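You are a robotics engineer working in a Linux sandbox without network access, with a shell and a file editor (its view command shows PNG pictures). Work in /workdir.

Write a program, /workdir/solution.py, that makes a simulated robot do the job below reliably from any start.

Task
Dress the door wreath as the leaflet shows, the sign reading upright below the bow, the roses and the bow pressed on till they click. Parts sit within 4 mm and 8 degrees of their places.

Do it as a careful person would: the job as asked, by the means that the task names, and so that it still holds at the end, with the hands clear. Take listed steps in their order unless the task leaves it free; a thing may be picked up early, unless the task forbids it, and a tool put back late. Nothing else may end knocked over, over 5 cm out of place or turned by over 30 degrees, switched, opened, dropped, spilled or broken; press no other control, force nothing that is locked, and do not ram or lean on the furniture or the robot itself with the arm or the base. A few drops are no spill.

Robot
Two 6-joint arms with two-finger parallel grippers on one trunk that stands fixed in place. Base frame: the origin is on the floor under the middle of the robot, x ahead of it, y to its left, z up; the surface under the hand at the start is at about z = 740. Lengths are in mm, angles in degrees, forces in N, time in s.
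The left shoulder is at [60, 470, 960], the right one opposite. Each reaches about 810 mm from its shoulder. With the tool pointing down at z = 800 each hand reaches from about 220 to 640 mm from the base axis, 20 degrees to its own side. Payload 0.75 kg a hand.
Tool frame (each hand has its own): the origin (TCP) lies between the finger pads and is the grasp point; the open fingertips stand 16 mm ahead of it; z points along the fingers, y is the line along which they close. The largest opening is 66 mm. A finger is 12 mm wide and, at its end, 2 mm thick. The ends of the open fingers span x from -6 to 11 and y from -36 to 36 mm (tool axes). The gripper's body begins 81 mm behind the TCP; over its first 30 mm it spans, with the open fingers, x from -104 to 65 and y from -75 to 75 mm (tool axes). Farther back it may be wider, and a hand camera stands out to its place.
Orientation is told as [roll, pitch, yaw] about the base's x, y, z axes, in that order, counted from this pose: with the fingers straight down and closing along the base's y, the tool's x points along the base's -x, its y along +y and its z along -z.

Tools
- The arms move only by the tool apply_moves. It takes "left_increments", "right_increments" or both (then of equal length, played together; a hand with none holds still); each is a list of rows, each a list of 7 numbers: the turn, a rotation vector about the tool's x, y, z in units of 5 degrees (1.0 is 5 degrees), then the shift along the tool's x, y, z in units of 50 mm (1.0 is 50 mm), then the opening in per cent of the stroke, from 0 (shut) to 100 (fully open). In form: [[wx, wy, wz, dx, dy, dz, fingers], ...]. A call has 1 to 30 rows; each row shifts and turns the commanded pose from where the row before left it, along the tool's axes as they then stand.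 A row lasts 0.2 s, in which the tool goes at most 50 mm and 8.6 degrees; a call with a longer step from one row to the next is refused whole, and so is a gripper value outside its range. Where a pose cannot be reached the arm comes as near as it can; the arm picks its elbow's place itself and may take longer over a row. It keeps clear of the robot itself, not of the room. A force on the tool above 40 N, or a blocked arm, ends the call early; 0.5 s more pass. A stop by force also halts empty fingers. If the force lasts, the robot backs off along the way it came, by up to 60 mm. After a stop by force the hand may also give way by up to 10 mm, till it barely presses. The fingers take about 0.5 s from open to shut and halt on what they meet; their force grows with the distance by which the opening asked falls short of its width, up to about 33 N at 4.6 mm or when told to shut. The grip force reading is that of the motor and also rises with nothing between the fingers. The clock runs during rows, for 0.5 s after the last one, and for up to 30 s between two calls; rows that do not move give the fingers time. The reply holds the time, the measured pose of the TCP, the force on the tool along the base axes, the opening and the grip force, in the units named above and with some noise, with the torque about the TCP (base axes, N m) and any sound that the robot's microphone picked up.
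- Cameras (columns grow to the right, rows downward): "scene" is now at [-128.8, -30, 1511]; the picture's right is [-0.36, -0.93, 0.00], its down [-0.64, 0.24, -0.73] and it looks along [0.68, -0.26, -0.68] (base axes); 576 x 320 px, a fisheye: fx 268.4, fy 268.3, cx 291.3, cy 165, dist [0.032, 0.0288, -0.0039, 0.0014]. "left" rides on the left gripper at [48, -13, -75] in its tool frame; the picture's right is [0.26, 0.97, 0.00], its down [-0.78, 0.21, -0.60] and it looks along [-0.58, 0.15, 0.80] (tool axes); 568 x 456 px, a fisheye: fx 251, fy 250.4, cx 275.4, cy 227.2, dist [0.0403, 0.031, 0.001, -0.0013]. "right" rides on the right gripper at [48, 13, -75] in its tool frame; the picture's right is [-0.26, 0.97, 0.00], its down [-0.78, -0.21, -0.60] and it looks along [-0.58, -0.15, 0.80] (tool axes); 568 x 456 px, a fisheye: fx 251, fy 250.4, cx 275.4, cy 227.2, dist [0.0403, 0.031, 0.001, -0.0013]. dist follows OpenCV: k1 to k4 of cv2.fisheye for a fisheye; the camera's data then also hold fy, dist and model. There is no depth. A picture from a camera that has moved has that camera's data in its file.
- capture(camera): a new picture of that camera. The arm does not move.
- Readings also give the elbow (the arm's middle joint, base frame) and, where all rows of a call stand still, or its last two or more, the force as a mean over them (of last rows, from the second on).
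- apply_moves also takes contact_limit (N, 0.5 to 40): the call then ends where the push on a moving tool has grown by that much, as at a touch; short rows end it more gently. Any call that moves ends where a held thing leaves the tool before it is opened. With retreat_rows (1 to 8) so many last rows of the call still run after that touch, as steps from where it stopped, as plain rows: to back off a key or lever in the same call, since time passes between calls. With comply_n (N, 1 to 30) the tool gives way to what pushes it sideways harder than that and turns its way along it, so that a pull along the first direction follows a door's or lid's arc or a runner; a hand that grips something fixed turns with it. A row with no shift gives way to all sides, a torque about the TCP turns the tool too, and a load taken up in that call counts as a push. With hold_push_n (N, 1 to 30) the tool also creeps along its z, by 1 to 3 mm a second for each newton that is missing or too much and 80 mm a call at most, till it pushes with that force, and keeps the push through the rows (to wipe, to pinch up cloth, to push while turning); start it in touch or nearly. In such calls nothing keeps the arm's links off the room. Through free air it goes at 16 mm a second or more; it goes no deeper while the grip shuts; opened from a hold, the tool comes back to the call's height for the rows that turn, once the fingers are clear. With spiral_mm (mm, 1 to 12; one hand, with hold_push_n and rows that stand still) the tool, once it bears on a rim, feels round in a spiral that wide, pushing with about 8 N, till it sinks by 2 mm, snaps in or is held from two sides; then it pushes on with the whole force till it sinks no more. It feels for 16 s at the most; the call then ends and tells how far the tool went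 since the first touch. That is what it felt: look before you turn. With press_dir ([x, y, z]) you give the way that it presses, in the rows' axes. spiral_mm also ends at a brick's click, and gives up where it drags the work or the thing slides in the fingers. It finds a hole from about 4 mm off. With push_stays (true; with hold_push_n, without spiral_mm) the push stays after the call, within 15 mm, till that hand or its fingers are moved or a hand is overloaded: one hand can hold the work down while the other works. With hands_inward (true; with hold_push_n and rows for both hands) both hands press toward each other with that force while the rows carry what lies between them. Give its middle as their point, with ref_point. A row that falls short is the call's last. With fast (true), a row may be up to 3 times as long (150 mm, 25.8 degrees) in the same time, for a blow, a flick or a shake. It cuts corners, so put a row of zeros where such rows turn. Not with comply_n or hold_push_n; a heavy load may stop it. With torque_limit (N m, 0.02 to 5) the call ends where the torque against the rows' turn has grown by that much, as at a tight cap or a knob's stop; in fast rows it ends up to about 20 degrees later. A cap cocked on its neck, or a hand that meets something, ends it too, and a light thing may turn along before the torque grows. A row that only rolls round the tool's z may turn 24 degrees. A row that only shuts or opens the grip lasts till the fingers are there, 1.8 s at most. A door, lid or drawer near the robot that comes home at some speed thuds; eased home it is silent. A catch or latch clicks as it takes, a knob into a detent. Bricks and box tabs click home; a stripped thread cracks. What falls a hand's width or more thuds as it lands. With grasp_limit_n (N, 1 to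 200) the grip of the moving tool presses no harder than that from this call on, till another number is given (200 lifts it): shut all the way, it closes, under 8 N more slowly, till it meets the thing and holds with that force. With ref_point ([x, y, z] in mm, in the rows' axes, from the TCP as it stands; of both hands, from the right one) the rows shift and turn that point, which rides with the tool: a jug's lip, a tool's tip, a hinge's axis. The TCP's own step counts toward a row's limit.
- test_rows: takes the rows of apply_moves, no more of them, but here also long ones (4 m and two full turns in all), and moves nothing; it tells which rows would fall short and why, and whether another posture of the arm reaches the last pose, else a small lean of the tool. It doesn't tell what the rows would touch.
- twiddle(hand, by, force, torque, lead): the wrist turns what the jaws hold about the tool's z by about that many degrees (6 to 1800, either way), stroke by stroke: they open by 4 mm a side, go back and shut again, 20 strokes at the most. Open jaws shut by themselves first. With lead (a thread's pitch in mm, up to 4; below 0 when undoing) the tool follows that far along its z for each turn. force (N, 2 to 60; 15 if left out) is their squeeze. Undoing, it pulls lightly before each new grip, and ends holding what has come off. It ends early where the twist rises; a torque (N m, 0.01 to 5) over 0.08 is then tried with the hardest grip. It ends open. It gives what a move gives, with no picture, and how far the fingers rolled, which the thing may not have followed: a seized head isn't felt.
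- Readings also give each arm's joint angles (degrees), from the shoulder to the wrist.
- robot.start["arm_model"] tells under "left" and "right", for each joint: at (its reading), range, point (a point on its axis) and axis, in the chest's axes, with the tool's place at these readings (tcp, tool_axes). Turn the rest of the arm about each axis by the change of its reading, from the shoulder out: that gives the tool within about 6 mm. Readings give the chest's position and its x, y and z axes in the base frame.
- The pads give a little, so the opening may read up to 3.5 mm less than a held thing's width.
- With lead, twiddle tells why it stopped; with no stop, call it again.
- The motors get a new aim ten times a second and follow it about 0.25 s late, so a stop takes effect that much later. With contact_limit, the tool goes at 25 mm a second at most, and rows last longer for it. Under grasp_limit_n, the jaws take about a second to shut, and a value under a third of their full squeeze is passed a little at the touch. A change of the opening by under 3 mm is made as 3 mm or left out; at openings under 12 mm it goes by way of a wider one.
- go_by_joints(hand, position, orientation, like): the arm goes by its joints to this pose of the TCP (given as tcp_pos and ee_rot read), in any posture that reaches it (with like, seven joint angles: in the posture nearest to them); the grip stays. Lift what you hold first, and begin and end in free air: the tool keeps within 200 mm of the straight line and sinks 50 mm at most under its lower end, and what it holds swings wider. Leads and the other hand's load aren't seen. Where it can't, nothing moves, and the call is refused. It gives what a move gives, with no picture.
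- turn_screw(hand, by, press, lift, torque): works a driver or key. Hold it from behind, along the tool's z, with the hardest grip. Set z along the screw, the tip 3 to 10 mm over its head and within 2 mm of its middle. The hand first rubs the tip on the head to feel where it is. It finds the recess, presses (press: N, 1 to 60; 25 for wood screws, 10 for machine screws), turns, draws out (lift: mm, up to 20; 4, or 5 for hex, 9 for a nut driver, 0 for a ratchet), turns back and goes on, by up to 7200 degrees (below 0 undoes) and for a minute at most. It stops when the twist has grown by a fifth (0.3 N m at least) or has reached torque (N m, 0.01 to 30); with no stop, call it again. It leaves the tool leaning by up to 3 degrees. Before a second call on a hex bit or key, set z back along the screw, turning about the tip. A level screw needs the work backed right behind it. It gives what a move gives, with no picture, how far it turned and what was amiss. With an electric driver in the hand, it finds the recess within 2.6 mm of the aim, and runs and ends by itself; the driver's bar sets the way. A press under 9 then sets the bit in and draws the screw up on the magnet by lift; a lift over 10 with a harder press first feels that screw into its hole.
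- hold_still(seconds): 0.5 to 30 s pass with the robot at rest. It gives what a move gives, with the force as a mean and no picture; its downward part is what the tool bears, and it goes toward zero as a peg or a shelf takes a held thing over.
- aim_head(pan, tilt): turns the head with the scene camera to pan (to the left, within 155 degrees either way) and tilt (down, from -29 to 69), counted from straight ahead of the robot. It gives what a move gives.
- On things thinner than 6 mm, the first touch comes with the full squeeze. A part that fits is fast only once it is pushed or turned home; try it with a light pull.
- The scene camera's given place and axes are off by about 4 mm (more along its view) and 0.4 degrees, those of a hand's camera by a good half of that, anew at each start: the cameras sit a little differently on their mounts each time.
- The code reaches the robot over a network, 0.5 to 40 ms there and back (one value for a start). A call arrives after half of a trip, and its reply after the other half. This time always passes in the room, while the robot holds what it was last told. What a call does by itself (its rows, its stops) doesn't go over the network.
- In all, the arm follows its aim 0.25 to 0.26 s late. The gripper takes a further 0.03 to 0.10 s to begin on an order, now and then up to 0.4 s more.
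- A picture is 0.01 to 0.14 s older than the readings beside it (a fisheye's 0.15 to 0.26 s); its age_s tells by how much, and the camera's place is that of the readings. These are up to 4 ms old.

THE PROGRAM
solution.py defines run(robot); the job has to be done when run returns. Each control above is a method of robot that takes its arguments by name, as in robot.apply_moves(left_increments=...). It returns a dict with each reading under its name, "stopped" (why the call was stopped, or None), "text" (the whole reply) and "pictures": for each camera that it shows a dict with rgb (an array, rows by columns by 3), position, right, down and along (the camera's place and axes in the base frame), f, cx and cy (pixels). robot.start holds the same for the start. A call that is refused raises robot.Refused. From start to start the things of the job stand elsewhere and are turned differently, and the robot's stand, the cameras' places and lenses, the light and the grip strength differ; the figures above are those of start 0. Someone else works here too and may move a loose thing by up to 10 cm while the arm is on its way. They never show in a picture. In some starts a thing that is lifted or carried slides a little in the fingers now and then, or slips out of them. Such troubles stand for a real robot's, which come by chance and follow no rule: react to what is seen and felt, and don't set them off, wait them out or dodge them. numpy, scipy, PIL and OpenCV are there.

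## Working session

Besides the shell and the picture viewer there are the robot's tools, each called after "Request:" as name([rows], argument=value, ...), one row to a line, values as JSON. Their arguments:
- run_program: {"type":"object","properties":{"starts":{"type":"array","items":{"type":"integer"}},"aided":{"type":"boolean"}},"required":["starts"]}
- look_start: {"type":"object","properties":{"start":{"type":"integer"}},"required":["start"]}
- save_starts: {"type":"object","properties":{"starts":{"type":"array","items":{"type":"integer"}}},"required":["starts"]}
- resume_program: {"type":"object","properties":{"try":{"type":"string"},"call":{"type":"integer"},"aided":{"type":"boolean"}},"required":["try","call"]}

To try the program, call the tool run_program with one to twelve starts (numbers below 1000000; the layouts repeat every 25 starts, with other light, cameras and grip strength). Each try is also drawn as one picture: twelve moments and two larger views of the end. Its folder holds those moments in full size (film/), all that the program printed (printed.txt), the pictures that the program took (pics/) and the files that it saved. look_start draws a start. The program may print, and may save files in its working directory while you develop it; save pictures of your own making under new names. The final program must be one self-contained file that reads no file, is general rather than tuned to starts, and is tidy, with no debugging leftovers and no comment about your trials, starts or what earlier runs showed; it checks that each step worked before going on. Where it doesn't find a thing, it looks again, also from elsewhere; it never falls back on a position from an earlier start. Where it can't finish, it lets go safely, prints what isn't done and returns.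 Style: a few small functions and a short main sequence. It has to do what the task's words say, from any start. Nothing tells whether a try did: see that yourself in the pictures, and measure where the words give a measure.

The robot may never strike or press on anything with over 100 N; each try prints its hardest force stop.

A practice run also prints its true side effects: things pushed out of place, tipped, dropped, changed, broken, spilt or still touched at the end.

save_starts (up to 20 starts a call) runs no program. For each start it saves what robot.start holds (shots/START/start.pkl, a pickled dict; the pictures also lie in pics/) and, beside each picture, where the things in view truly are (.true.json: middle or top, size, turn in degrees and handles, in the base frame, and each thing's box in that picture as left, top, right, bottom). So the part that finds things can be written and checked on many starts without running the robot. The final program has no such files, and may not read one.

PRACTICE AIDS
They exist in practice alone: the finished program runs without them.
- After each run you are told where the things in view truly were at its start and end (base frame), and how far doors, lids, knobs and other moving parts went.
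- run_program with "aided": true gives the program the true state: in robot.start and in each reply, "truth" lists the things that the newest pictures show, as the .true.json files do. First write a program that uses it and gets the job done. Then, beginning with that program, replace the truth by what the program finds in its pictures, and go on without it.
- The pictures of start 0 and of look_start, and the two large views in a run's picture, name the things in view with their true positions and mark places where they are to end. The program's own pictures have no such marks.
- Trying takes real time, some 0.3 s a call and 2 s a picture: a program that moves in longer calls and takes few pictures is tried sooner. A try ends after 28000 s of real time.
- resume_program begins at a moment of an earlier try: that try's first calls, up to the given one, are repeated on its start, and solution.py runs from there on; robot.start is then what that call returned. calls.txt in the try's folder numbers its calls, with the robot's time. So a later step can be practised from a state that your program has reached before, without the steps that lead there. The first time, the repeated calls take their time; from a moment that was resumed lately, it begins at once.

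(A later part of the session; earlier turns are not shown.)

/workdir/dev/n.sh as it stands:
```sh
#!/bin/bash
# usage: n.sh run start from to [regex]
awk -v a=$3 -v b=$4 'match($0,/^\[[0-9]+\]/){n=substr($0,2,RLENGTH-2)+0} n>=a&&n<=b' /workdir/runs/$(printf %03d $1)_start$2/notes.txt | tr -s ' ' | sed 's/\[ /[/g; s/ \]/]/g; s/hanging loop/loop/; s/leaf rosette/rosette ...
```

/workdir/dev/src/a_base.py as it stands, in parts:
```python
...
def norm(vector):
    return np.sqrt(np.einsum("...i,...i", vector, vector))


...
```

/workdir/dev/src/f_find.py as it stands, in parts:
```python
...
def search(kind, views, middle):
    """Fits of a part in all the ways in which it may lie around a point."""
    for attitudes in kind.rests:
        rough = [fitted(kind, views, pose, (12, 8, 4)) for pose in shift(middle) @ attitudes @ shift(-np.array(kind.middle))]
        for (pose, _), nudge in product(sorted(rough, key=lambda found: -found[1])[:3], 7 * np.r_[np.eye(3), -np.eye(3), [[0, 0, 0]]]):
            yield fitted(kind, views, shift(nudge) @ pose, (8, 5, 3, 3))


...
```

```bash
cd /workdir; cat tmp/drift.py; python3 tmp/drift.py 37 | cut -c1-220 | head -60; python3 dev/tries.py 37
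```

```text
import pickle,sys,glob,numpy as np
def wrap(d,p=360): return (d+p/2)%p-p/2
for d in sorted(glob.glob(f'/workdir/runs/{int(sys.argv[1]):03d}_start*')):
    L=pickle.load(open(d+'/log.pkl','rb')); last={}; out={}
    for n,(name,kw,r) in enumerate(L,1):
        T=r.get('truth') if name=='capture' else None
        if not T: continue
        R=[t for t in T if 'vine' in t['name']]
        if not R: continue
        R=R[0]
        for t in T:
            v=np.array(t['centre'][:2])-R['centre'][:2]
            if t['name'] in('hanging loop','leaf rosette','gold bow','welcome sign') and 760<t['foot_top_z'][0]<791 and np.hypot(*v)<145:
                peg=round((np.degrees(np.arctan2(v[1],v[0]))-R['yaw']-90)/45)%8 if 'sign' not in t['name'] else 0
                key=t['name'].split()[1][:3]+str(peg); val=(round(wrap(t['yaw']-R['yaw'],72 if 'ros' in key else 360)),t['tilt'])
                if key not in last or abs(val[0]-last[key][0])>1 or abs(val[1]-last[key][1])>2: last[key]=val; out.setdefault(key,[]).append(f'{n}:{val[0]}'+(f'/t{val[1]}' if val[1]>1 else ''))
    print(d.split('start')[1],'; '.join(k+' '+' '.join(v) for k,v in out.items()))
0 ros5 269:-1; ros7 368:0; ros3 488:0; ros1 566:-1; sig0 645:0; loo0 724:-26/t8 757:-3/t9 787:0/t8 1383:-1/t2; bow0 1383:-1
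1 ros5 380:1; ros7 455:-1; ros3 544:0; ros1 618:-1 975:-3; sig0 695:0; loo0 829:3/t9
12 ros5 237:0; ros7 338:16 375:0; ros3 455:0; ros1 536:-1; sig0 628:0; loo0 763:-1/t9
16 ros5 256:0; ros7 335:-1; ros3 415:-12 444:-3 807:-1; ros1 548:1 1288:3; sig0 635:0; loo0 771:-19/t9 807:1/t9 884:3/t9 1219:5/t9 1288:8/t9 1351:1/t9 1455:1/t2; bow0 1455:0
19 ros5 326:-1; ros7 400:-2; ros3 530:1; ros1 610:1; sig0 691:0; loo0 768:-1/t9 1585:0/t2; bow0 1585:-4
2 ros5 265:0 1152:2 1577:4; ros6 365:-2; ros7 391:0 1418:-2 1577:-34; ros3 474:-1; ros1 646:1 1224:-1; sig0 731:0; loo0 809:-1/t9 1224:-3/t9 1538:1/t9 1572:-1/t8
21 ros5 324:-1; ros7 407:0; ros3 484:0; ros1 567:-4; sig0 647:0; loo0 728:-3/t8 758:-9/t8 790:0/t8 1408:1/t2; bow0 1408:-3
22 ros5 236:0; ros7 317:-2; ros3 407:0; ros1 526:-2; sig0 613:0; loo0 820:0/t9 1182:-2/t8 1713:-2/t2; bow0 1713:-1
23 ros5 344:0; ros7 425:0; ros3 505:1; ros1 589:0; sig0 673:0; loo0 755:0/t9 1434:0/t2; bow0 1434:1
24 ros5 234:0 863:-2; ros7 313:-1; ros3 394:-1; ros1 476:-1 863:1; sig0 564:0; loo0 648:0/t9 927:2/t9 1153:5/t9 1229:1/t9 1277:1/t2; bow0 1277:1
3 ros5 261:-14 297:0 719:2 774:9 1045:7 1349:5; ros7 382:-2 628:-8 1324:-6 1778:-16; ros3 470:1 1349:-2; ros1 548:0 1130:-2 1324:1; sig0 628:0; loo0 719:-2/t8 868:-7/t9 1536:3/t8 1675:2/t2; bow0 1675:-1
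5 ros5 203:0 703:-2; ros7 343:0; ros3 422:0; ros1 506:1; sig0 584:0; loo0 672:-23/t7 703:0/t9 1339:0/t2; bow0 1339:-1
0 840 red [49, 52, 54, 0, 44, -7] (-1,-0,z1,t1)2pP 1 
0 914 red [59, 41, 71, 3, 53, -18] (0,-2,z2,t1)3pP 1 
0 987 red [40, 40, 74, -2, 50, 2] (-1,-0,z-3,t2)2P 1 
0 1053 red [50, 27, 96, -2, 52, -12] (-0,-1,z-0,t1)2pP 1 
0 1129 whi [59, 49, 59, -13, 47, 20] (0,-2,z-1,t2)5pP 1 
0 1200 whi [57, 34, 85, 2, 57, -44] (2,-2,z-2,t1)2pP 1 
1 880 red [42, 32, 88, 1, 45, 6] (-1,1,z-0,t0)2ppP 1 
1 949 red [64, 50, 57, 11, 55, -30] (0,-3,z-2,t5)3p (-0,-6,z-1,t5)6 2 FAIL
12 289 lea [45, 59, 52, 45, 28, -56] (0,1,z-0,t0)6 (0,2,z-0,t0)0sss 2 OK
12 813 red [51, 44, 76, -46, 39, 78] (2,-2,z-1,t0)2pP 1 
12 880 red [61, 45, 67, -4, 41, 0] (-0,-2,z1,t0)3pP 1 
12 946 red [42, 44, 66, -2, 47, 5] (-2,-0,z-2,t2)4ppP 1 
12 1018 red [52, 34, 83, -1, 56, -4] (-0,-1,z0,t1)1pP 1 
12 1112 whi [59, 53, 55, -13, 37, 16] (-1,0,z-1,t1)2pP 1 
12 1202 whi [59, 42, 69, 5, 58, -23] (-1,1,z-1,t0)2P 1 
12 1331 whi [47, 37, 79, -10, 54, 42] ()3pppp ()2pppp ()2pppp 3 FAIL
16 857 red [41, 26, 99, -9, 45, 44] (-1,-1,z0,t0)2pP 1 
16 924 red [67, 57, 50, 23, 41, -41] (-1,-1,z-1,t1)5ppP 1 
16 994 red [55, 49, 60, -2, 48, -4] (-1,-0,z-2,t2)2P 1 
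16 1058 red [63, 48, 58, 7, 73, 92] (1,1,z1,t0)4pP 1 
16 1128 whi [48, 16, 119, -26, 38, 77] (1,-2,z-1,t1)2P 1 
16 1193 whi [66, 50, 56, 20, 61, -68] (-1,1,z-1,t4)1P 1 
19 822 red [35, 28, 95, 16, 45, -55] (-2,-1,z-1,t1)2pP 1 
19 892 red [67, 53, 54, 18, 40, -32] (-1,-2,z1,t1)4ppP 1 
19 960 red [52, 47, 63, 2, 44, -7] (-2,2,z-1,t0)3pP 1 
19 1028 red [60, 46, 63, 9, 70, 77] (1,0,z-1,t1)1pP 1 
19 1100 whi [52, 17, 117, -28, 35, 78] (-2,0,z1,t0)0pP 1 
19 1168 whi [65, 50, 57, 18, 64, -66] (-0,-1,z-1,t1)2P 1 
19 1233 whi [56, 49, 56, 0, 72, 45] (-1,-0,z-3,t1)7P 1 
2 860 red [48, 51, 56, 4, 42, -6] (1,1,z-2,t2)3pP 1 
2 925 red [59, 41, 72, 3, 51, -13] (0,-1,z-2,t2)2pP 1 
2 989 red [40, 37, 80, -3, 42, 14] (-0,-0,z-2,t1)3pP 1 
2 1057 red [39, 27, 100, 34, 50, -99] (-0,0,z-2,t4)2P 1 
2 1124 whi [58, 50, 57, -9, 48, 22] (0,0,z-0,t1)6P 1 
2 1191 whi [57, 33, 85, 6, 55, -32] (-1,-1,z-1,t1)2pP 1 
2 2242 bow [47, 46, 65, 17, 44, -59] (-26,-2,z-3,t171)3pppp 1 FAIL
21 841 red [52, 58, 48, -3, 33, 3] (-1,0,z-0,t1)4pP 1 
21 908 red [62, 48, 61, 0, 45, 2] (-0,-1,z-1,t4)2P 1 
21 980 red [44, 44, 68, 0, 47, -5] (0,-0,z-1,t2)1P 1 
21 1045 red [56, 42, 69, -2, 73, -9] (-0,-0,z0,t1)2pP 1 
21 1113 whi [61, 58, 46, -14, 42, 20] (1,2,z-1,t2)8pP 1 
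21 1183 whi [62, 46, 62, 2, 66, -21] (-0,-0,z-2,t0)3pP 1 
22 712 han [46, 53, 60, 9, 25, -14] (2,2,z-5,t3)7 1 FAIL
22 875 red [49, 39, 85, -49, 41, 84] (0,0,z-1,t0)2pP 1 
22 947 red [61, 48, 63, 4, 39, -12] (-0,-2,z-0,t1)1ppP 1 
22 1018 red [47, 44, 71, -15, 37, 20] (-0,0,z-3,t0)3pP 1 
22 1084 red [55, 46, 62, -3, 77, -9] (0,-2,z0,t1)1pP 1 
22 1154 whi [62, 58, 49, -20, 35, 26] (0,0,z-1,t1)7P 1 
22 1221 whi [61, 48, 59, 1, 68, -27] (-1,-2,z-1,t1)2pP 1 
22 1414 whi [33, 37, 95, 69, 46, -119] (2,1,z-5,t10)10pppp (2,-2,z-6,t9)10pppp (4,2,z-5,t11)9pppp 3 FAIL
22 1533 whi [48, 43, 67, -5, 66, 41] (1,2,z-0,t1)2pP 1 
23 814 red [39, 32, 90, -19, 45, 53] (-0,-1,z-1,t1)2pP 1 
23 886 red [65, 54, 55, 5, 30, -2] (-1,1,z-1,t1)7pP 1 
23 952 red [48, 51, 57, 6, 42, 1] (0,2,z-2,t2)3P 1 
23 1015 red [58, 42, 69, 10, 54, -28] (-0,2,z-1,t1)2ppP 1 
23 1127 whi [49, 23, 110, -42, 46, 99] (0,0,z-1,t1)2pP 1 
23 1203 whi [63, 50, 55, 14, 56, -31] (-2,-0,z-0,t1)1P 1 
24 702 red [49, 39, 84, -43, 46, 90] (-2,-1,z-0,t1)1ppP 1 
24 769 red [61, 47, 62, 8, 40, -10] (-1,-1,z1,t1)4ppP 1 
24 836 red [45, 44, 68, 0, 43, 2] (-2,-2,z-0,t1)6pP 1 
24 902 red [54, 44, 64, 5, 75, 22] (-2,1,z-0,t0)1P 1 
24 968 whi [46, 30, 94, -16, 46, 70] (1,0,z-4,t1)5pP 1 
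24 1038 whi [59, 43, 69, 14, 57, -44] (-1,0,z-2,t1)3pP 1 
24 1107 whi [48, 42, 69, -2, 64, 43] (-1,-0,z-2,t1)3pP 1 
3 771 red [46, 36, 84, -31, 41, 59] (-3,-0,z3,t1)3pppP 1 
3 841 red [63, 49, 58, 2, 46, -1] (-0,-3,z2,t1)5P 1 
3 908 red [44, 46, 64, 5, 44, -8] (-0,4,z-1,t1)2pP 1 
3 979 red [53, 35, 83, 8, 50, -30] (5,-2,z-3,t2)11pppp (4,-6,z-4,t8)1pppp (5,-0,z-3,t6)10pppp 3 FAIL
3 1103 red [40, 36, 92, 57, 54, -112] (-2,3,z-2,t1)10pP 1 
3 1170 whi [61, 57, 47, -6, 39, 15] (2,2,z-2,t1)9pP 1 
3 1238 whi [61, 44, 65, 5, 65, -33] (-0,-3,z-1,t3)4pP 1 
3 1303 whi [47, 46, 62, 1, 70, 39] (1,5,z-3,t0)11 (-1,3,z-6,t8)11pppp (3,2,z-8,t8)11pppp 3 FAIL
3 1424 whi [49, 41, 70, -3, 63, 47] (1,5,z-3,t1)11pppp (0,2,z-4,t6)4P 2 OK
5 301 lea [50, 51, 61, 8, 32, -12] (1,-0,z-1,t1)6 (0,2,z-1,t1)2sss 2 OK
5 758 red [53, 39, 84, -51, 45, 91] (-0,-1,z-1,t1)1ppP 1 
5 826 red [63, 48, 63, 4, 39, -7] (-1,-1,z-1,t0)1P 1 
5 899 red [46, 45, 65, -1, 50, 3] (-1,-1,z-0,t1)3pP 1 
5 971 red [50, 35, 87, 27, 52, -75] (-1,-2,z-2,t4)2P 1 
5 1038 whi [61, 57, 48, -12, 35, 20] (1,-1,z-1,t2)3pP 1 
5 1110 whi [63, 49, 56, 1, 72, -16] (-1,-0,z-3,t3)3P 1 
lea 111111111211111111111111111111111111111111111211
sig 1111111111111
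han 1111111011111
red 00000000000000000000000000000000000000000000000
whi 001000100100000100100000010000002001
bow 1111111110111111
```

```bash
cd /workdir; W=200 dev/n.sh 37 12 1225 1420 | grep -v -E '\] ring'; echo;  W=200 dev/n.sh 37 22 1250 1480 | grep -v -E '\] ring'
```

```text
[1243] note right [('bow', 741, -315, 0.97), ('whi', 447, -153, 0.57)]
[1257] inspect white rose 0.36 [454.6 -150.8 742.2] 0 1 parterr [3.6 0.2 11.2] T 57 yaw 1 #173
[1276] note right [('bow', 741, -315, 1.01), ('whi', 447, -156, 0.49)]
[1295] note left [('whi', 690, -102, 0.71)]
[1307] inspect white rose 0.3 [747.5 -129.6 739] 0 9 parterr [296.5 21.4 8] T 57 yaw 3 #178
[1321] inspect white rose 0.36 [454.6 -150.7 741.8] 0 2 parterr [3.6 0.3 10.8] T 57 yaw 2 #181
[1321] plan white rose 1 right 0.9
[1328] last look white rose 0.34 [-0.3 -0.7 -0.1] parterr [3.3 -0.4 10.8] T 57 yaw 2 #182
[1331] grab white rose 41.9 [0 0.4 0.3] [36.7 40.9 84.3 8.8 47.7 -63.3]
[1334] in_hand white rose 0.28 [-0.8 -0.2 -0.3] [0 -0 -0.1] #183
[1334] goal 0 0.2
[1338] in_hand white rose 0.31 [-0.6 -0.1 -0.2] [-0.2 -0 -0.1] #184
[1342] in_hand white rose 0.31 [-0.5 0 -0.1] [-0.3 -0 -0] #186
[1345] hover [0.1 0.1 14.9] [47 37 79 -10 54 42]
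[1346] sink 2.62
[1346] seek False [1.1 1.1 2.6]
[1347] press 13 False [1.2 1.1 2]
[1348] press 18 False [1.2 0.8 1.9]
[1349] press 23 False [1.2 0.6 1.7]
[1350] press 28 False [1.5 0.3 1.4]
[1356] in_hand white rose 0.31 [-0.5 0.1 -0.1] [-0.4 -0 0] #188
[1360] in_hand white rose 0.29 [-0.5 0.3 -0.1] [-0.5 -0 0.1] #190
[1362] hover [-0.1 0.6 14.6] [47 37 79 -10 55 43]
[1363] sink 1.91
[1363] seek False [-0.1 -0.1 1.9]
[1364] press 13 False [0.1 -0.1 1.4]
[1365] press 18 False [-0.2 -0.5 1.2]
[1366] press 23 False [-0 -0.7 1]
[1367] press 28 False [-0.1 -1 0.9]
[1373] in_hand white rose 0.29 [-0.5 0.3 -0.1] [-0.6 -0 0.1] #192
[1376] in_hand white rose 0.29 [-0.4 0.4 -0.1] [-0.5 -0 0.1] #194
[1381] hover [-0.2 0.3 14.8] [46 37 78 -10 55 42]
[1382] sink 2.45
[1382] seek False [0.7 1.1 2.5]
[1383] press 13 False [0.8 1 2]
[1384] press 18 False [1.1 0.8 1.6]
[1385] press 23 False [1.9 0.5 1.1]
[1386] press 28 False [2 -0.3 0.7]
[1388] TROUBLE the white rose would not go onto its peg
[1389] put back 2 0.2 [497.2 -242.8 749]
[1393] in_hand white rose 0.25 [-0.3 0.4 -0] [-0.5 -0 0.1] #196
[1410] reach white rose (6,) right [0.32080683318199354, 1.9299850602498119]

[1261] note right [('whi', 678, -285, 0.64)]
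[1274] inspect white rose 0.26 [688.1 -282.6 778.2] 169 -1 parterr [392.1 -51.6 55.2] T 61 yaw 0 #183
[1292] note right [('whi', 675, -324, 0.62)]
[1311] note left [('whi', 672, 180, 0.43)]
[1326] inspect white rose 0.22 [679.4 -329.4 778.1] 169 27 parterr [383.4 -98.4 55.1] T 61 yaw -2 #188
[1338] inspect white rose 0.23 [709.9 167 735.6] 0 0 parterr [282.9 40 -51.4] T 0 yaw -1 #191
[1352] inspect white rose 0.26 [687.5 -283.4 778.6] 169 21 parterr [391.5 -52.4 55.6] T 61 yaw -2 #194
[1370] note right [('bow', 681, -318, 0.43), ('whi', 303, -246, 0.52)]
[1389] note left []
[1404] inspect white rose 0.47 [309.3 -228.3 746.7] 55 165 parterr [13.3 2.7 23.7] T 61 yaw -2 #199
[1404] plan white rose 1 right 2.9
[1411] last look white rose 0.31 [1 -0.2 0] parterr [14.4 2.6 23.7] T 61 yaw -2 #200
[1414] grab white rose 44.8 [0.3 0.5 0.7] [50.6 20.9 126.2 -11.3 33.4 -118.6]
[1417] in_hand white rose 0.28 [-0.2 -1.1 -0] [1 0.1 -1.2] #201
[1417] goal 0 1.3
[1421] in_hand white rose 0.27 [-0.1 1.3 0.1] [-1.2 -0 1.3] #202
[1424] in_hand white rose 0.29 [-0.2 1.3 0] [-1.2 0 1.4] #204
[1427] hover [0.1 0.2 13.4] [33 37 95 69 46 -119] TRUE [2 1 8.5] tilt 10 yaw -2
[1428] sink 10.01
[1429] >> [] stopped in row 3 (right hand): it sank and bears again, or is held from two sides; the commanded pose is now the measured one
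[1429] seek False [-1.2 1.2 3.9]
[1430] press 13 False [-1.4 0.1 1.3]
[1431] press 18 False [-1.9 -0.4 -1.7]
[1432] press 23 False [-1.8 -0.2 -2]
[1433] press 28 False [-1.8 -0.3 -2.1]
[1439] in_hand white rose 0.28 [-0.3 1.3 0] [-1.2 -0 1.3] #206
[1442] in_hand white rose 0.28 [-0.5 0.2 -0.1] [-0.1 -0 0] #208
[1445] hover [-0.4 -0.3 14] [32 37 94 67 48 -116] TRUE [2 -2 8.5] tilt 9 yaw -1
[1446] sink 9.74
[1447] >> [] stopped in row 3 (right hand): it sank and bears again, or is held from two sides; the commanded pose is now the measured one
[1447] seek False [-2.3 3.5 2.3]
[1448] press 13 False [-2.3 3.1 1]
[1449] press 18 False [-3 2.8 -2.1]
[1450] press 23 False [-2.8 3 -2.3]
[1451] press 28 False [-2.8 3 -2.5]
[1457] in_hand white rose 0.29 [-0.5 1.7 -0.1] [-1.6 -0 1.8] #210
[1460] in_hand white rose 0.3 [-0.5 1.8 -0.1] [-1.7 -0 1.9] #212
[1462] hover [-0.1 0 14.5] [33 37 95 69 45 -118] TRUE [3.7 2 9.5] tilt 11 yaw -1
[1463] sink 9.46
[1464] >> [] stopped in row 3 (right hand): it sank and bears again, or is held from two sides; the commanded pose is now the measured one
[1464] seek False [-2.6 -4.5 2.5]
[1465] press 13 False [-2.6 -4.7 1.4]
[1466] press 18 False [-3 -5.2 -2]
[1467] press 23 False [-2.9 -4.9 -2.3]
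[1468] press 28 False [-2.8 -4.8 -2.5]
[1470] TROUBLE the white rose would not go onto its peg
[1471] put back 2 1.2 [399.6 -284.1 749]
[1476] in_hand white rose 0.31 [-0.7 1.5 -0.1] [-1.5 -0 1.6] #214
```

```bash
cd /workdir; for s in 0 1 2 3 5 12 16 19 21 22 23 24; do W=230 dev/n.sh 37 $s 0 300 'calib' | sed "s/^/$s /"; done; W=200 dev/n.sh 37 3 940 1045; W=200 dev/n.sh 37 3 1285 1365
```

```text
0 [48] calibrate right [-0.3 -0 0.3 2.7 0.6 4.4 -0.3 -1 -0.2 0.1 0.2 0.3 -0.2 0.1 -0.1] [0.6 0.6 0.5 0.5 0.6 0.6 0.6 0.6 0.6] [482.8 -64.4 775]
0 [91] calibrate left [0.5 0.2 -0.2 -0.1 -0.1 1.4 -0.7 -0.4 0.6 0.1 0.1 0.1 -0 0 0.2] [0.6 0.7 0.6 0.6 0.6 0.6 0.6 0.6 0.6] [485.8 -74.4 775]
1 [46] calibrate right [0.1 1 -1.6 3.2 -2.6 -0.9 -3.6 -0.5 1.2 0.2 0.1 0.1 -0.5 -0.5 -0.4] [0.5 0.4 0.4 0.4 0.5 0.5 0.5 0.4 0.5] [568.8 35.8 775]
1 [88] calibrate left [1.1 0.6 -0.7 -3.7 0.1 -0.3 -1.4 -0.3 0.7 -0.1 0.1 0.1 -0.2 -0 -0] [0.6 0.6 0.6 0.6 0.5 0.6 0.6 0.6 0.6] [565.4 26.1 775]
2 [49] calibrate right [-0 0.5 -0.6 -1.9 1.7 2.9 1.7 -1.1 2 -0.2 0 0.1 -0.2 0.1 -0.1] [0.6 0.6 0.6 0.6 0.6 0.6 0.7 0.7 0.6] [490.7 -74.7 775]
2 [91] calibrate left [-0.2 0.5 -0.9 0.3 -1.2 2.1 2.9 -0.9 -0.7 -0 -0 -0.1 -0.2 -0.4 -0.1] [0.6 0.7 0.6 0.7 0.6 0.6 0.6 0.7 0.6] [497.7 -68.4 775]
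3 [48] calibrate right [0.3 0.5 -0.6 -0.7 2 -2.7 1.1 0.3 0.2 -0.1 -0 -0.1 -0.1 -0.4 -0.1] [0.6 0.7 0.6 0.6 0.6 0.6 0.6 0.6 0.6] [484.8 80.6 775]
3 [91] calibrate left [0.8 0.4 -0.7 -0 -0.9 -0 -1.9 0.3 -1.8 -0 -0.1 -0 -0.1 -0.1 0] [0.7 0.7 0.6 0.7 0.6 0.6 0.7 0.7 0.7] [490.2 73.9 775]
5 [45] calibrate right [0.3 -0.1 0.2 1.1 -0.9 -2.8 -2 0.2 0.7 -0.1 0.1 -0 -0.2 -0 -0.2] [0.7 0.7 0.7 0.6 0.7 0.7 0.7 0.7] [410.5 30.8 775]
5 [84] calibrate left [-0.2 -0.1 0.1 -0.3 1.6 -2.4 0.7 2.3 -2.8 -0.2 -0 -0 -0.2 0.1 -0.2] [0.7 0.7 0.6 0.7 0.6 0.7 0.7 0.7] [410.5 28.5 775]
12 [47] calibrate right [-0.6 0.4 -0.6 2.2 2 0.6 0.8 2.4 -3.7 -0.2 0.1 0 -0.2 0 -0.1] [0.6 0.6 0.6 0.6 0.6 0.7 0.7 0.6 0.6] [498 -9.7 775]
12 [90] calibrate left [-0.2 0.2 -0.1 -0.7 1.1 -2.2 1.5 -1.3 2.3 -0 0 0 0.1 -0 0.3] [0.7 0.7 0.7 0.6 0.6 0.6 0.7 0.7 0.7] [502.9 -10.5 775]
16 [41] calibrate right [-0.3 0.1 -0.1 3.3 -1.2 3.2 0.4 -0.6 1.3 -0.2 -0.1 -0 -0 -0.1 0] [0.6 0.6 0.6 0.6 0.7 0.6 0.6 0.6] [434 138 775]
16 [78] calibrate left [2.7 0.3 0 -4.2 -1.4 0.5 3.1 1.2 -0.7 -0.3 0.3 0.2 0.1 0 0.2] [0.6 0.6 0.6 0.5 0.6 0.6 0.6 0.6] [434.3 123.2 775]
19 [41] calibrate right [-0.8 0.5 -0.8 1.2 2.6 -0.4 -1.1 0.3 -3.2 0.1 0.2 0.1 -0.2 -0.3 -0.3] [0.6 0.6 0.6 0.6 0.6 0.6 0.6 0.6] [419.9 130 775]
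19 [78] calibrate left [-0.7 -0.1 -0.1 -0.7 3.1 -0.5 4.9 0 -1.9 0 -0.1 -0.1 -0.5 0.1 -0.1] [0.6 0.6 0.6 0.4 0.5 0.6 0.6 0.5] [418.3 135.8 775]
21 [44] calibrate right [-0.6 0.3 -0.6 -0.5 0.8 1.4 0.5 -0.2 -4.2 -0.3 -0.1 -0 -0.3 -0.1 0] [0.7 0.7 0.6 0.6 0.7 0.7 0.7 0.7] [428.3 6.9 775]
21 [83] calibrate left [-1.6 0 -0.6 2.7 1.3 5.1 1.3 1.3 0.1 -0.1 0.1 -0 -0.2 -0.2 -0.2] [0.7 0.7 0.7 0.7 0.7 0.7 0.7 0.7] [426.4 12.8 775]
22 [49] calibrate right [1 0.3 -0.8 1 0.6 3.4 -1 0.7 -1 0 0.2 0.2 -0.2 0.3 0] [0.6 0.6 0.6 0.6 0.6 0.6 0.6 0.6 0.6] [480.4 39.8 775]
22 [93] calibrate left [1.4 0.3 -0.4 -1.5 -0.6 1.2 -1.5 -0 4.4 -0.4 -0.1 -0.1 -0.1 0 -0] [0.6 0.7 0.6 0.6 0.6 0.6 0.7 0.7 0.6] [486.5 23.8 775]
23 [47] calibrate right [1.4 0.6 -0.7 -3.7 0.7 -0.3 1.5 0.7 1.9 -0 -0 -0 -0.2 -0.1 -0.3] [0.6 0.7 0.6 0.7 0.6 0.7 0.6 0.6 0.7] [512.6 113.3 775]
23 [92] calibrate left [1.5 0.1 -0.3 -1.2 -1.5 -0.4 1.2 -0 -0.7 -0 0 0 -0 -0.2 -0.3] [0.7 0.7 0.7 0.7 0.6 0.7 0.7 0.7 0.7] [513.8 106.8 775]
24 [47] calibrate right [0.6 0.1 0.3 -2.1 -0.2 2.5 0.6 -2.3 -5.5 -0.2 0 0.1 0.2 -0.5 0.1] [0.7 0.6 0.6 0.6 0.6 0.7 0.7 0.6 0.6] [488 28.1 775]
24 [92] calibrate left [1.9 0.8 -0.4 -7.4 -0.2 -0.7 4.3 -0.7 -3.2 -0.1 0.1 0.1 -0.1 0.1 0.2] [0.6 0.7 0.6 0.6 0.6 0.6 0.6 0.6 0.6] [493.7 36.6 775]
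[951] ring 0.46 [416.5 34.1 773.9] 4.1 [-1.3 -5.5 1.4] ringerr [-4.5 1.1] 0.1 #133
[951] note right [('red', 592, -405, 0.98), ('bow', 637, -264, 1.01), ('whi', 436, -414, 0.86), ('whi', 451, -282, 0.77), ('whi', 511, -93, 0.75)]
[965] inspect red rose 0.62 [589.4 -405.7 737.7] 1 -5 parterr [-3.6 -0.7 -2.3] T 0 yaw 1 #136
[965] plan red rose 1 right 0.6
[972] last look red rose 0.53 [-0.8 0.1 -0] parterr [-4.3 -0.6 -2.3] T 0 yaw 1 #137
[979] grab red rose 52.1 [-0.5 0.2 -0.1] [6.8 43.4 79.8 0.6 45 3]
[982] in_hand red rose 0.55 [-0.5 0.4 -0.8] [-0.6 -0.2 0.1] #138
[982] goal 0 0.2
[986] in_hand red rose 0.51 [-0.4 0.2 -0.6] [-0.4 -0.1 0] #139
[986] ring 0.35 [418 34.6 772.6] 4.7 [1.5 0.5 -1.3] ringerr [-3 1.6] 0.7 #140
[989] in_hand red rose 0.51 [-0.4 0.2 -0.7] [-0.4 -0.1 0] #141
[989] ring 0.4 [418.4 35.1 772.3] 5.0 [0.4 0.5 -0.3] ringerr [-2.6 2.1] 1.0 #142
[991] hover [-0.1 -0.1 13.6] [53 35 83 8 50 -30] TRUE [4.6 -2.5 10.5] tilt 2 yaw 0
[992] sink 10.55
[993] >> [] stopped in row 3 (right hand): it sank and bears again, or is held from two sides; the commanded pose is now the measured one
[993] seek False [-3 6.2 3]
[994] press 13 False [-3.3 5.6 2]
[995] press 18 False [-3.3 5.6 1.6]
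[996] press 23 False [-3.1 5.6 1.2]
[997] press 28 False [-4 3.5 0.9]
[1003] in_hand red rose 0.46 [-0.6 0 -0.4] [-0.1 -0.1 -0.1] #143
[1003] ring 0.33 [416 33.6 773.2] 6.0 [-2.4 -1.5 1] ringerr [-5 1.6] 2.0 #144
[1006] in_hand red rose 0.5 [-0.8 0.2 -0.2] [-0.5 -0 0.1] #145
[1006] ring 0.39 [418.1 34.3 772.2] 5.3 [2.1 0.7 -1] ringerr [-2.9 2.3] 1.3 #146
[1008] hover [0.1 0.1 15] [53 34 84 8 50 -31] TRUE [3.6 -5.5 10.5] tilt 8 yaw 1
[1009] sink 1.28
[1009] seek False [0.5 -0.6 1.3]
[1010] press 13 False [0.8 -0.5 0.6]
[1011] press 18 False [0.7 -0.9 0.4]
[1012] press 23 False [0.6 -1.1 0.2]
[1013] press 28 False [0.4 -1.7 -0.1]
[1019] in_hand red rose 0.52 [-0.8 0.3 -0] [-0.8 0 0.2] #147
[1019] ring 0.34 [416.7 33.5 773.1] 5.0 [-1.4 -0.7 0.9] ringerr [-4.3 1.5] 1.0 #148
[1022] in_hand red rose 0.53 [-0.8 0.4 -0.1] [-0.9 0 0.2] #149
[1022] ring 0.38 [418 34.2 772.5] 5.2 [1.3 0.7 -0.7] ringerr [-3 2.2] 1.2 #150
[1032] hover [-0.3 1.3 15.9] [53 35 83 7 51 -30] TRUE [4.6 -0.5 12.5] tilt 6 yaw 0
[1033] sink 9.6
[1034] >> [] stopped in row 3 (right hand): it sank and bears again, or is held from two sides; the commanded pose is now the measured one
[1034] seek False [-4 6.3 -0]
[1035] press 13 False [-4.2 6.3 -0.4]
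[1036] press 18 False [-4.5 6.4 -0.7]
[1037] press 23 False [-4.5 6.6 -0.8]
[1038] press 28 False [-4.7 6.6 -1]
[1040] TROUBLE the red rose would not go onto its peg
[1041] put back 3 0.3 [427.9 -151.7 748.9]
[1045] in_hand red rose 0.42 [-0.9 0.2 -0.2] [-0.4 -0 0.1] #151
[1293] inspect white rose 0.5 [435.9 -418.3 739.4] 0 -3 parterr [-4.1 -1.3 -0.6] T 0 yaw -1 #185
[1293] plan white rose 1 right 1.0
[1300] last look white rose 0.4 [-0.3 -0.1 -0.2] parterr [-4.4 -1.4 -0.8] T 0 yaw -1 #186
[1303] grab white rose 45.1 [-0.8 0.1 0.3] [7.5 26.2 113.1 1 38.9 1.8]
[1306] in_hand white rose 0.41 [0.1 -0.4 -0.1] [0.4 -0 -0.1] #187
[1306] goal 0 0.4
[1310] in_hand white rose 0.34 [-0.1 -0.3 -0.2] [0.3 -0 0] #188
[1310] ring 0.54 [413.5 31.5 772.4] 5.2 [-0 1.9 -1] ringerr [-4.5 3.5] 0.2 #189
[1314] in_hand white rose 0.31 [-0.3 -0.4 -0.4] [0.5 -0 0] #190
[1314] ring 0.53 [413.6 32.1 772.6] 5.2 [0.1 0.5 0.2] ringerr [-4.4 4.1] 0.2 #191
[1316] hover [0.5 -0.3 15.1] [47 46 62 1 70 39] TRUE [1.3 4.6 12.5] tilt 0 yaw 2
[1317] sink 11.27
[1318] seek False [4.2 0.6 7.8]
[1324] in_hand white rose 0.35 [-1 -0.3 -0.5] [0.2 -0 -0] #192
[1324] ring 0.53 [414.2 25.5 773.8] 1.7 [0.6 -6.6 1.2] ringerr [-3.8 1.5] 0.7 #193
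[1327] in_hand white rose 0.35 [-1.1 -0.1 -0.4] [-0.1 -0 -0] #194
[1327] ring 0.54 [414.5 26.9 772.9] 1.6 [0.3 1.4 -0.8] ringerr [-3.5 2.9] 0.6 #195
[1337] hover [0.3 -0.6 13.4] [48 44 66 1 68 43] TRUE [-0.7 3 7.5] tilt 8 yaw 2
[1338] sink 11.04
[1339] >> [] stopped in row 3 (right hand): it sank and bears again, or is held from two sides; the commanded pose is now the measured one
[1339] seek False [1.4 -6.4 3.9]
[1340] press 13 False [0.5 -7.4 0.1]
[1341] press 18 False [0.5 -7.4 -0.3]
[1342] press 23 False [0.8 -7.1 -0.5]
[1343] press 28 False [0.7 -7.2 -0.7]
[1349] in_hand white rose 0.34 [-1 -0 -0.1] [-0.1 0 -0] #196
[1349] ring 0.53 [414.1 21.7 772.9] -0.3 [-0.4 -5.2 -0] ringerr [-3.9 1.7] -0.3 #197
[1352] in_hand white rose 0.26 [-0.6 0.1 -0.1] [-0.1 -0 -0] #198
[1352] ring 0.53 [414.3 22.5 772.8] -0.4 [0.2 0.9 -0.1] ringerr [-3.7 2.5] -0.4 #199
[1355] hover [0.5 0.1 13.7] [47 43 67 1 68 45] TRUE [3 2 5.5] tilt 8 yaw -3
[1356] sink 10.59
[1357] >> [] stopped in row 3 (right hand): it sank and bears again, or is held from two sides; the commanded pose is now the measured one
[1357] seek False [1 0.2 2.3]
[1358] press 13 False [0.9 0.2 2]
[1359] press 18 False [0.9 0 1.7]
[1360] press 23 False [1 0.1 1.6]
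[1361] press 28 False [1 0.1 1.4]
[1363] TROUBLE the white rose would not go onto its peg
[1364] put back 2 0.2 [396.9 -152.7 749]
```

```bash
cd /workdir; ls dev; cat dev/e9.py; cat dev/e17.py; grep -h -E "\] settle [01]" runs/037_start*/notes.txt | tr -s ' ' | sed 's/\[ /[/' | awk '{print}' | python3 -c "
import sys,re,numpy as np
r=[(l.split()[2],np.array(re.search(r'settle \d \[(.*)\]',l)[1].split(),float)) for l in sys.stdin]
for c in '01':
    a=np.array([v for k,v in r if k==c]); n=np.linalg.norm(a,axis=1); print(c,len(a),np.sort(n)[-8:].round(1))
"; cat tmp/v3.py | head -30
```

```text
aid.py
cal1.py
cal2.py
cal3.py
e1.py
e10.py
e11.py
e12.py
e13.py
e14.py
e15.py
e16.py
e17.py
e2.py
e3.py
e4.py
e5.py
e6.py
e7.py
e8.py
e9.py
edge.py
fing.py
fing2.py
fr1.py
fr2.py
fr3.py
fr4.py
geo.py
head0.py
leaf.py
lib.py
mk.sh
mont.py
n.sh
plot.py
show.py
src
t1.py
t2.py
tries.py
truths.py
view.py
def main(robot):
    A,ring=load(robot,'/workdir/runs/014_start0/ck_cal.pkl'); a=A['right']; C=np.array([10.5,0,16]); k=np.array([665,-381,763])
    tr=lambda n,k: show(pickt(a.reply,n,k))
    # bow with yaw mismatch
    a.fingers(66)
    for mis in(20,-30,40,-55):
        t=now(robot,'bow',k); up=t['yaw']+90; k=np.array([*t['centre'][:2],BOARD])+12*heading(up)
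        if t['tilt']>5: say('tipped',show(t)); break
        P=holding(C,k+UP*18.5,up+90+mis,25)
        a.fingers(66); down(a,P,C,20); a.settle(P,C); say(mis,*state(a,C),tr('bow',k))
        a.fingers(0,grasp_limit_n=8); a.look(); say(mis,*state(a,C),tr('bow',k))
        a.fingers(66); a.line(shift(UP*30)@P); say('   ',tr('bow',k))
    # ring drag by near peg
    peg=apply(ring,PEGS[4]); P=holding(C,peg+UP*2,bearing(peg-a.shoulder),20)
    a.fingers(30); down(a,P,C,25); a.fingers(0,grasp_limit_n=30); a.look(); say('peg',*state(a,C),tr('vine',k))
    for d in([-30,0,0],[-60,0,0],[-60,30,0],[-60,90,0],[-60,-20,0],[-60,-60,0],[-30,0,0]):
        a.line(shift(d)@P,10,free=False); say(d,*state(a,C),tr('vine',k))
    a.fingers(30); a.line(shift([-30,0,40])@P); say(tr('vine',k)); a.fingers(66); a.home()
    t=now(robot,'vine',k); ring=ring_pose([*t['centre'][:2],t['yaw']+90])
    # sign
    a=A['left']; t=now(robot,'sign',k); p=np.array([*t['centre'][:2],756.]); P=holding(C,p,-90,20)
    down(a,P,C,15); say('sign',*state(a,C),show(t)); a.look(); a.fingers(0,grasp_limit_n=20); a.look(); say(*state(a,C),tr('sign',p))
    a.line(shift(UP*40)@P); a.look(); say(*state(a,C),tr('sign',p))
    Q=ring@holding(C,[0,0,-3],-90,20)
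    a.travel(shift(UP*40)@Q); a.line(shift(UP*24)@Q,6); a.settle(shift(UP*24)@Q,C); a.look(); say('over',ring[:3,3],*state(a,C),tr('sign',p))
    for d in(17,10,4,0,-3):
        a.line(shift(UP*d)@Q,4,free=False); say(d,*state(a,C),tr('sign',p))
    a.fingers(56); a.line(shift(UP*40)@Q); a.look(); say(tr('sign',p),tr('vine',p)); a.home()
    # loop
    a=A['right']; t=now(robot,'loop',k); p=np.array([*t['centre'][:2],BOARD])-31.5*heading(t['yaw']+90); P=holding(C,p+UP*3,25,30)
    a.fingers(30); down(a,P,C,15); say('loop',*state(a,C),show(t)); a.fingers(0,grasp_limit_n=20); a.look(); say(*state(a,C),tr('loop',p))
    a.line(shift(UP*40)@P); a.look(); say(*state(a,C),tr('loop',p))
    peg=apply(ring,PEGS[0]); Q=holding(C,peg+UP*3,25+t['yaw']+90,30)
    a.travel(shift(UP*40)@Q); a.line(shift(UP*24)@Q,6); a.settle(shift(UP*24)@Q,C); a.look(); say('over',peg,*state(a,C),tr('loop',p))
    for d in(17,10,4,0,-3):
        a.line(shift(UP*d)@Q,4,free=False); say(d,*state(a,C),tr('loop',p))
    a.fingers(26); a.line(shift(UP*40)@Q); a.look(); say(tr('loop',p),tr('vine',p)); a.home()


def main(robot):
    bench = Bench(robot)
    TRACE("bench", bench=bench)
    KEEP['limit'] = 900
    get_bearings(bench)
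    turn_ring(bench)
    draw_ring(bench, (330, 0))
    for kind in (LOOP, BOW, LOOP):
        print(kind.name, mount(bench, kind, (0,)))
    for arm in bench.arms:
        arm.home()
0 27 [ 6.7  6.8  7.3  7.5  8.1  8.5 11.6 11.6]
1 14 [ 6.   6.4  6.6  6.6  6.6  7.1  9.5 11.2]
exec(open('/workdir/dev/lib.py').read())
import re
for d in sorted(glob.glob('/workdir/runs/0[23]*_start*')):
    if not os.path.exists(d+'/notes.txt') or not os.path.exists(d+'/cal.pkl'): continue
    N=open(d+'/notes.txt').read().split('\n'); idx=[i for i,l in enumerate(N) if 'grab bow' in l or ('in the way' in l and any('last look bow' in m for m in N[max(0,i-6):i]))]
    if not idx: continue
    run,st=map(int,re.findall(r'(\d+)_start(\d+)',d)[0])
    if run<25: continue
    R=Replay(run,st)
    for i in idx:
        n=int(N[i][1:N[i].index(']')]); k=max(j for j in range(n) if R.L[j][0]=='apply_moves' and 'grasp_limit_n' not in R.L[j][1])
        name='left' if 'left_increments' in R.L[k][1] else 'right'; arm=R.arms[name]; arm.read(R.L[k][2]); T=arm.tool()
        c=R.caps(1,n)[-1]; t=[t for t in R.truth(c) if t['name']=='gold bow']
        if not t: continue
        t=t[0]; M=inverse(turn('z',t['yaw']+90))@T; y=M[:3,1]*np.sign(M[0,1]); z=M[:3,2]
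        a=np.degrees(np.arcsin(y[2])); b=bearing(y); side=np.cross(UP,y); side/=norm(side); tl=np.degrees(np.arctan2(z@side,-z@np.cross(y,side)))
        nxt=[l for l in N[i+1:i+4] if 'TROUBLE' in l or 'in_hand' in l][:1]
        print(run,st,n,name,'T',t['tilt'],'a %.0f b %.0f tilt %.0f'%(a,b,tl),'camdown' if T[2,0]<0 else '',N[i][N[i].index(']')+2:][:36],'|',nxt and nxt[0][6:50])
```

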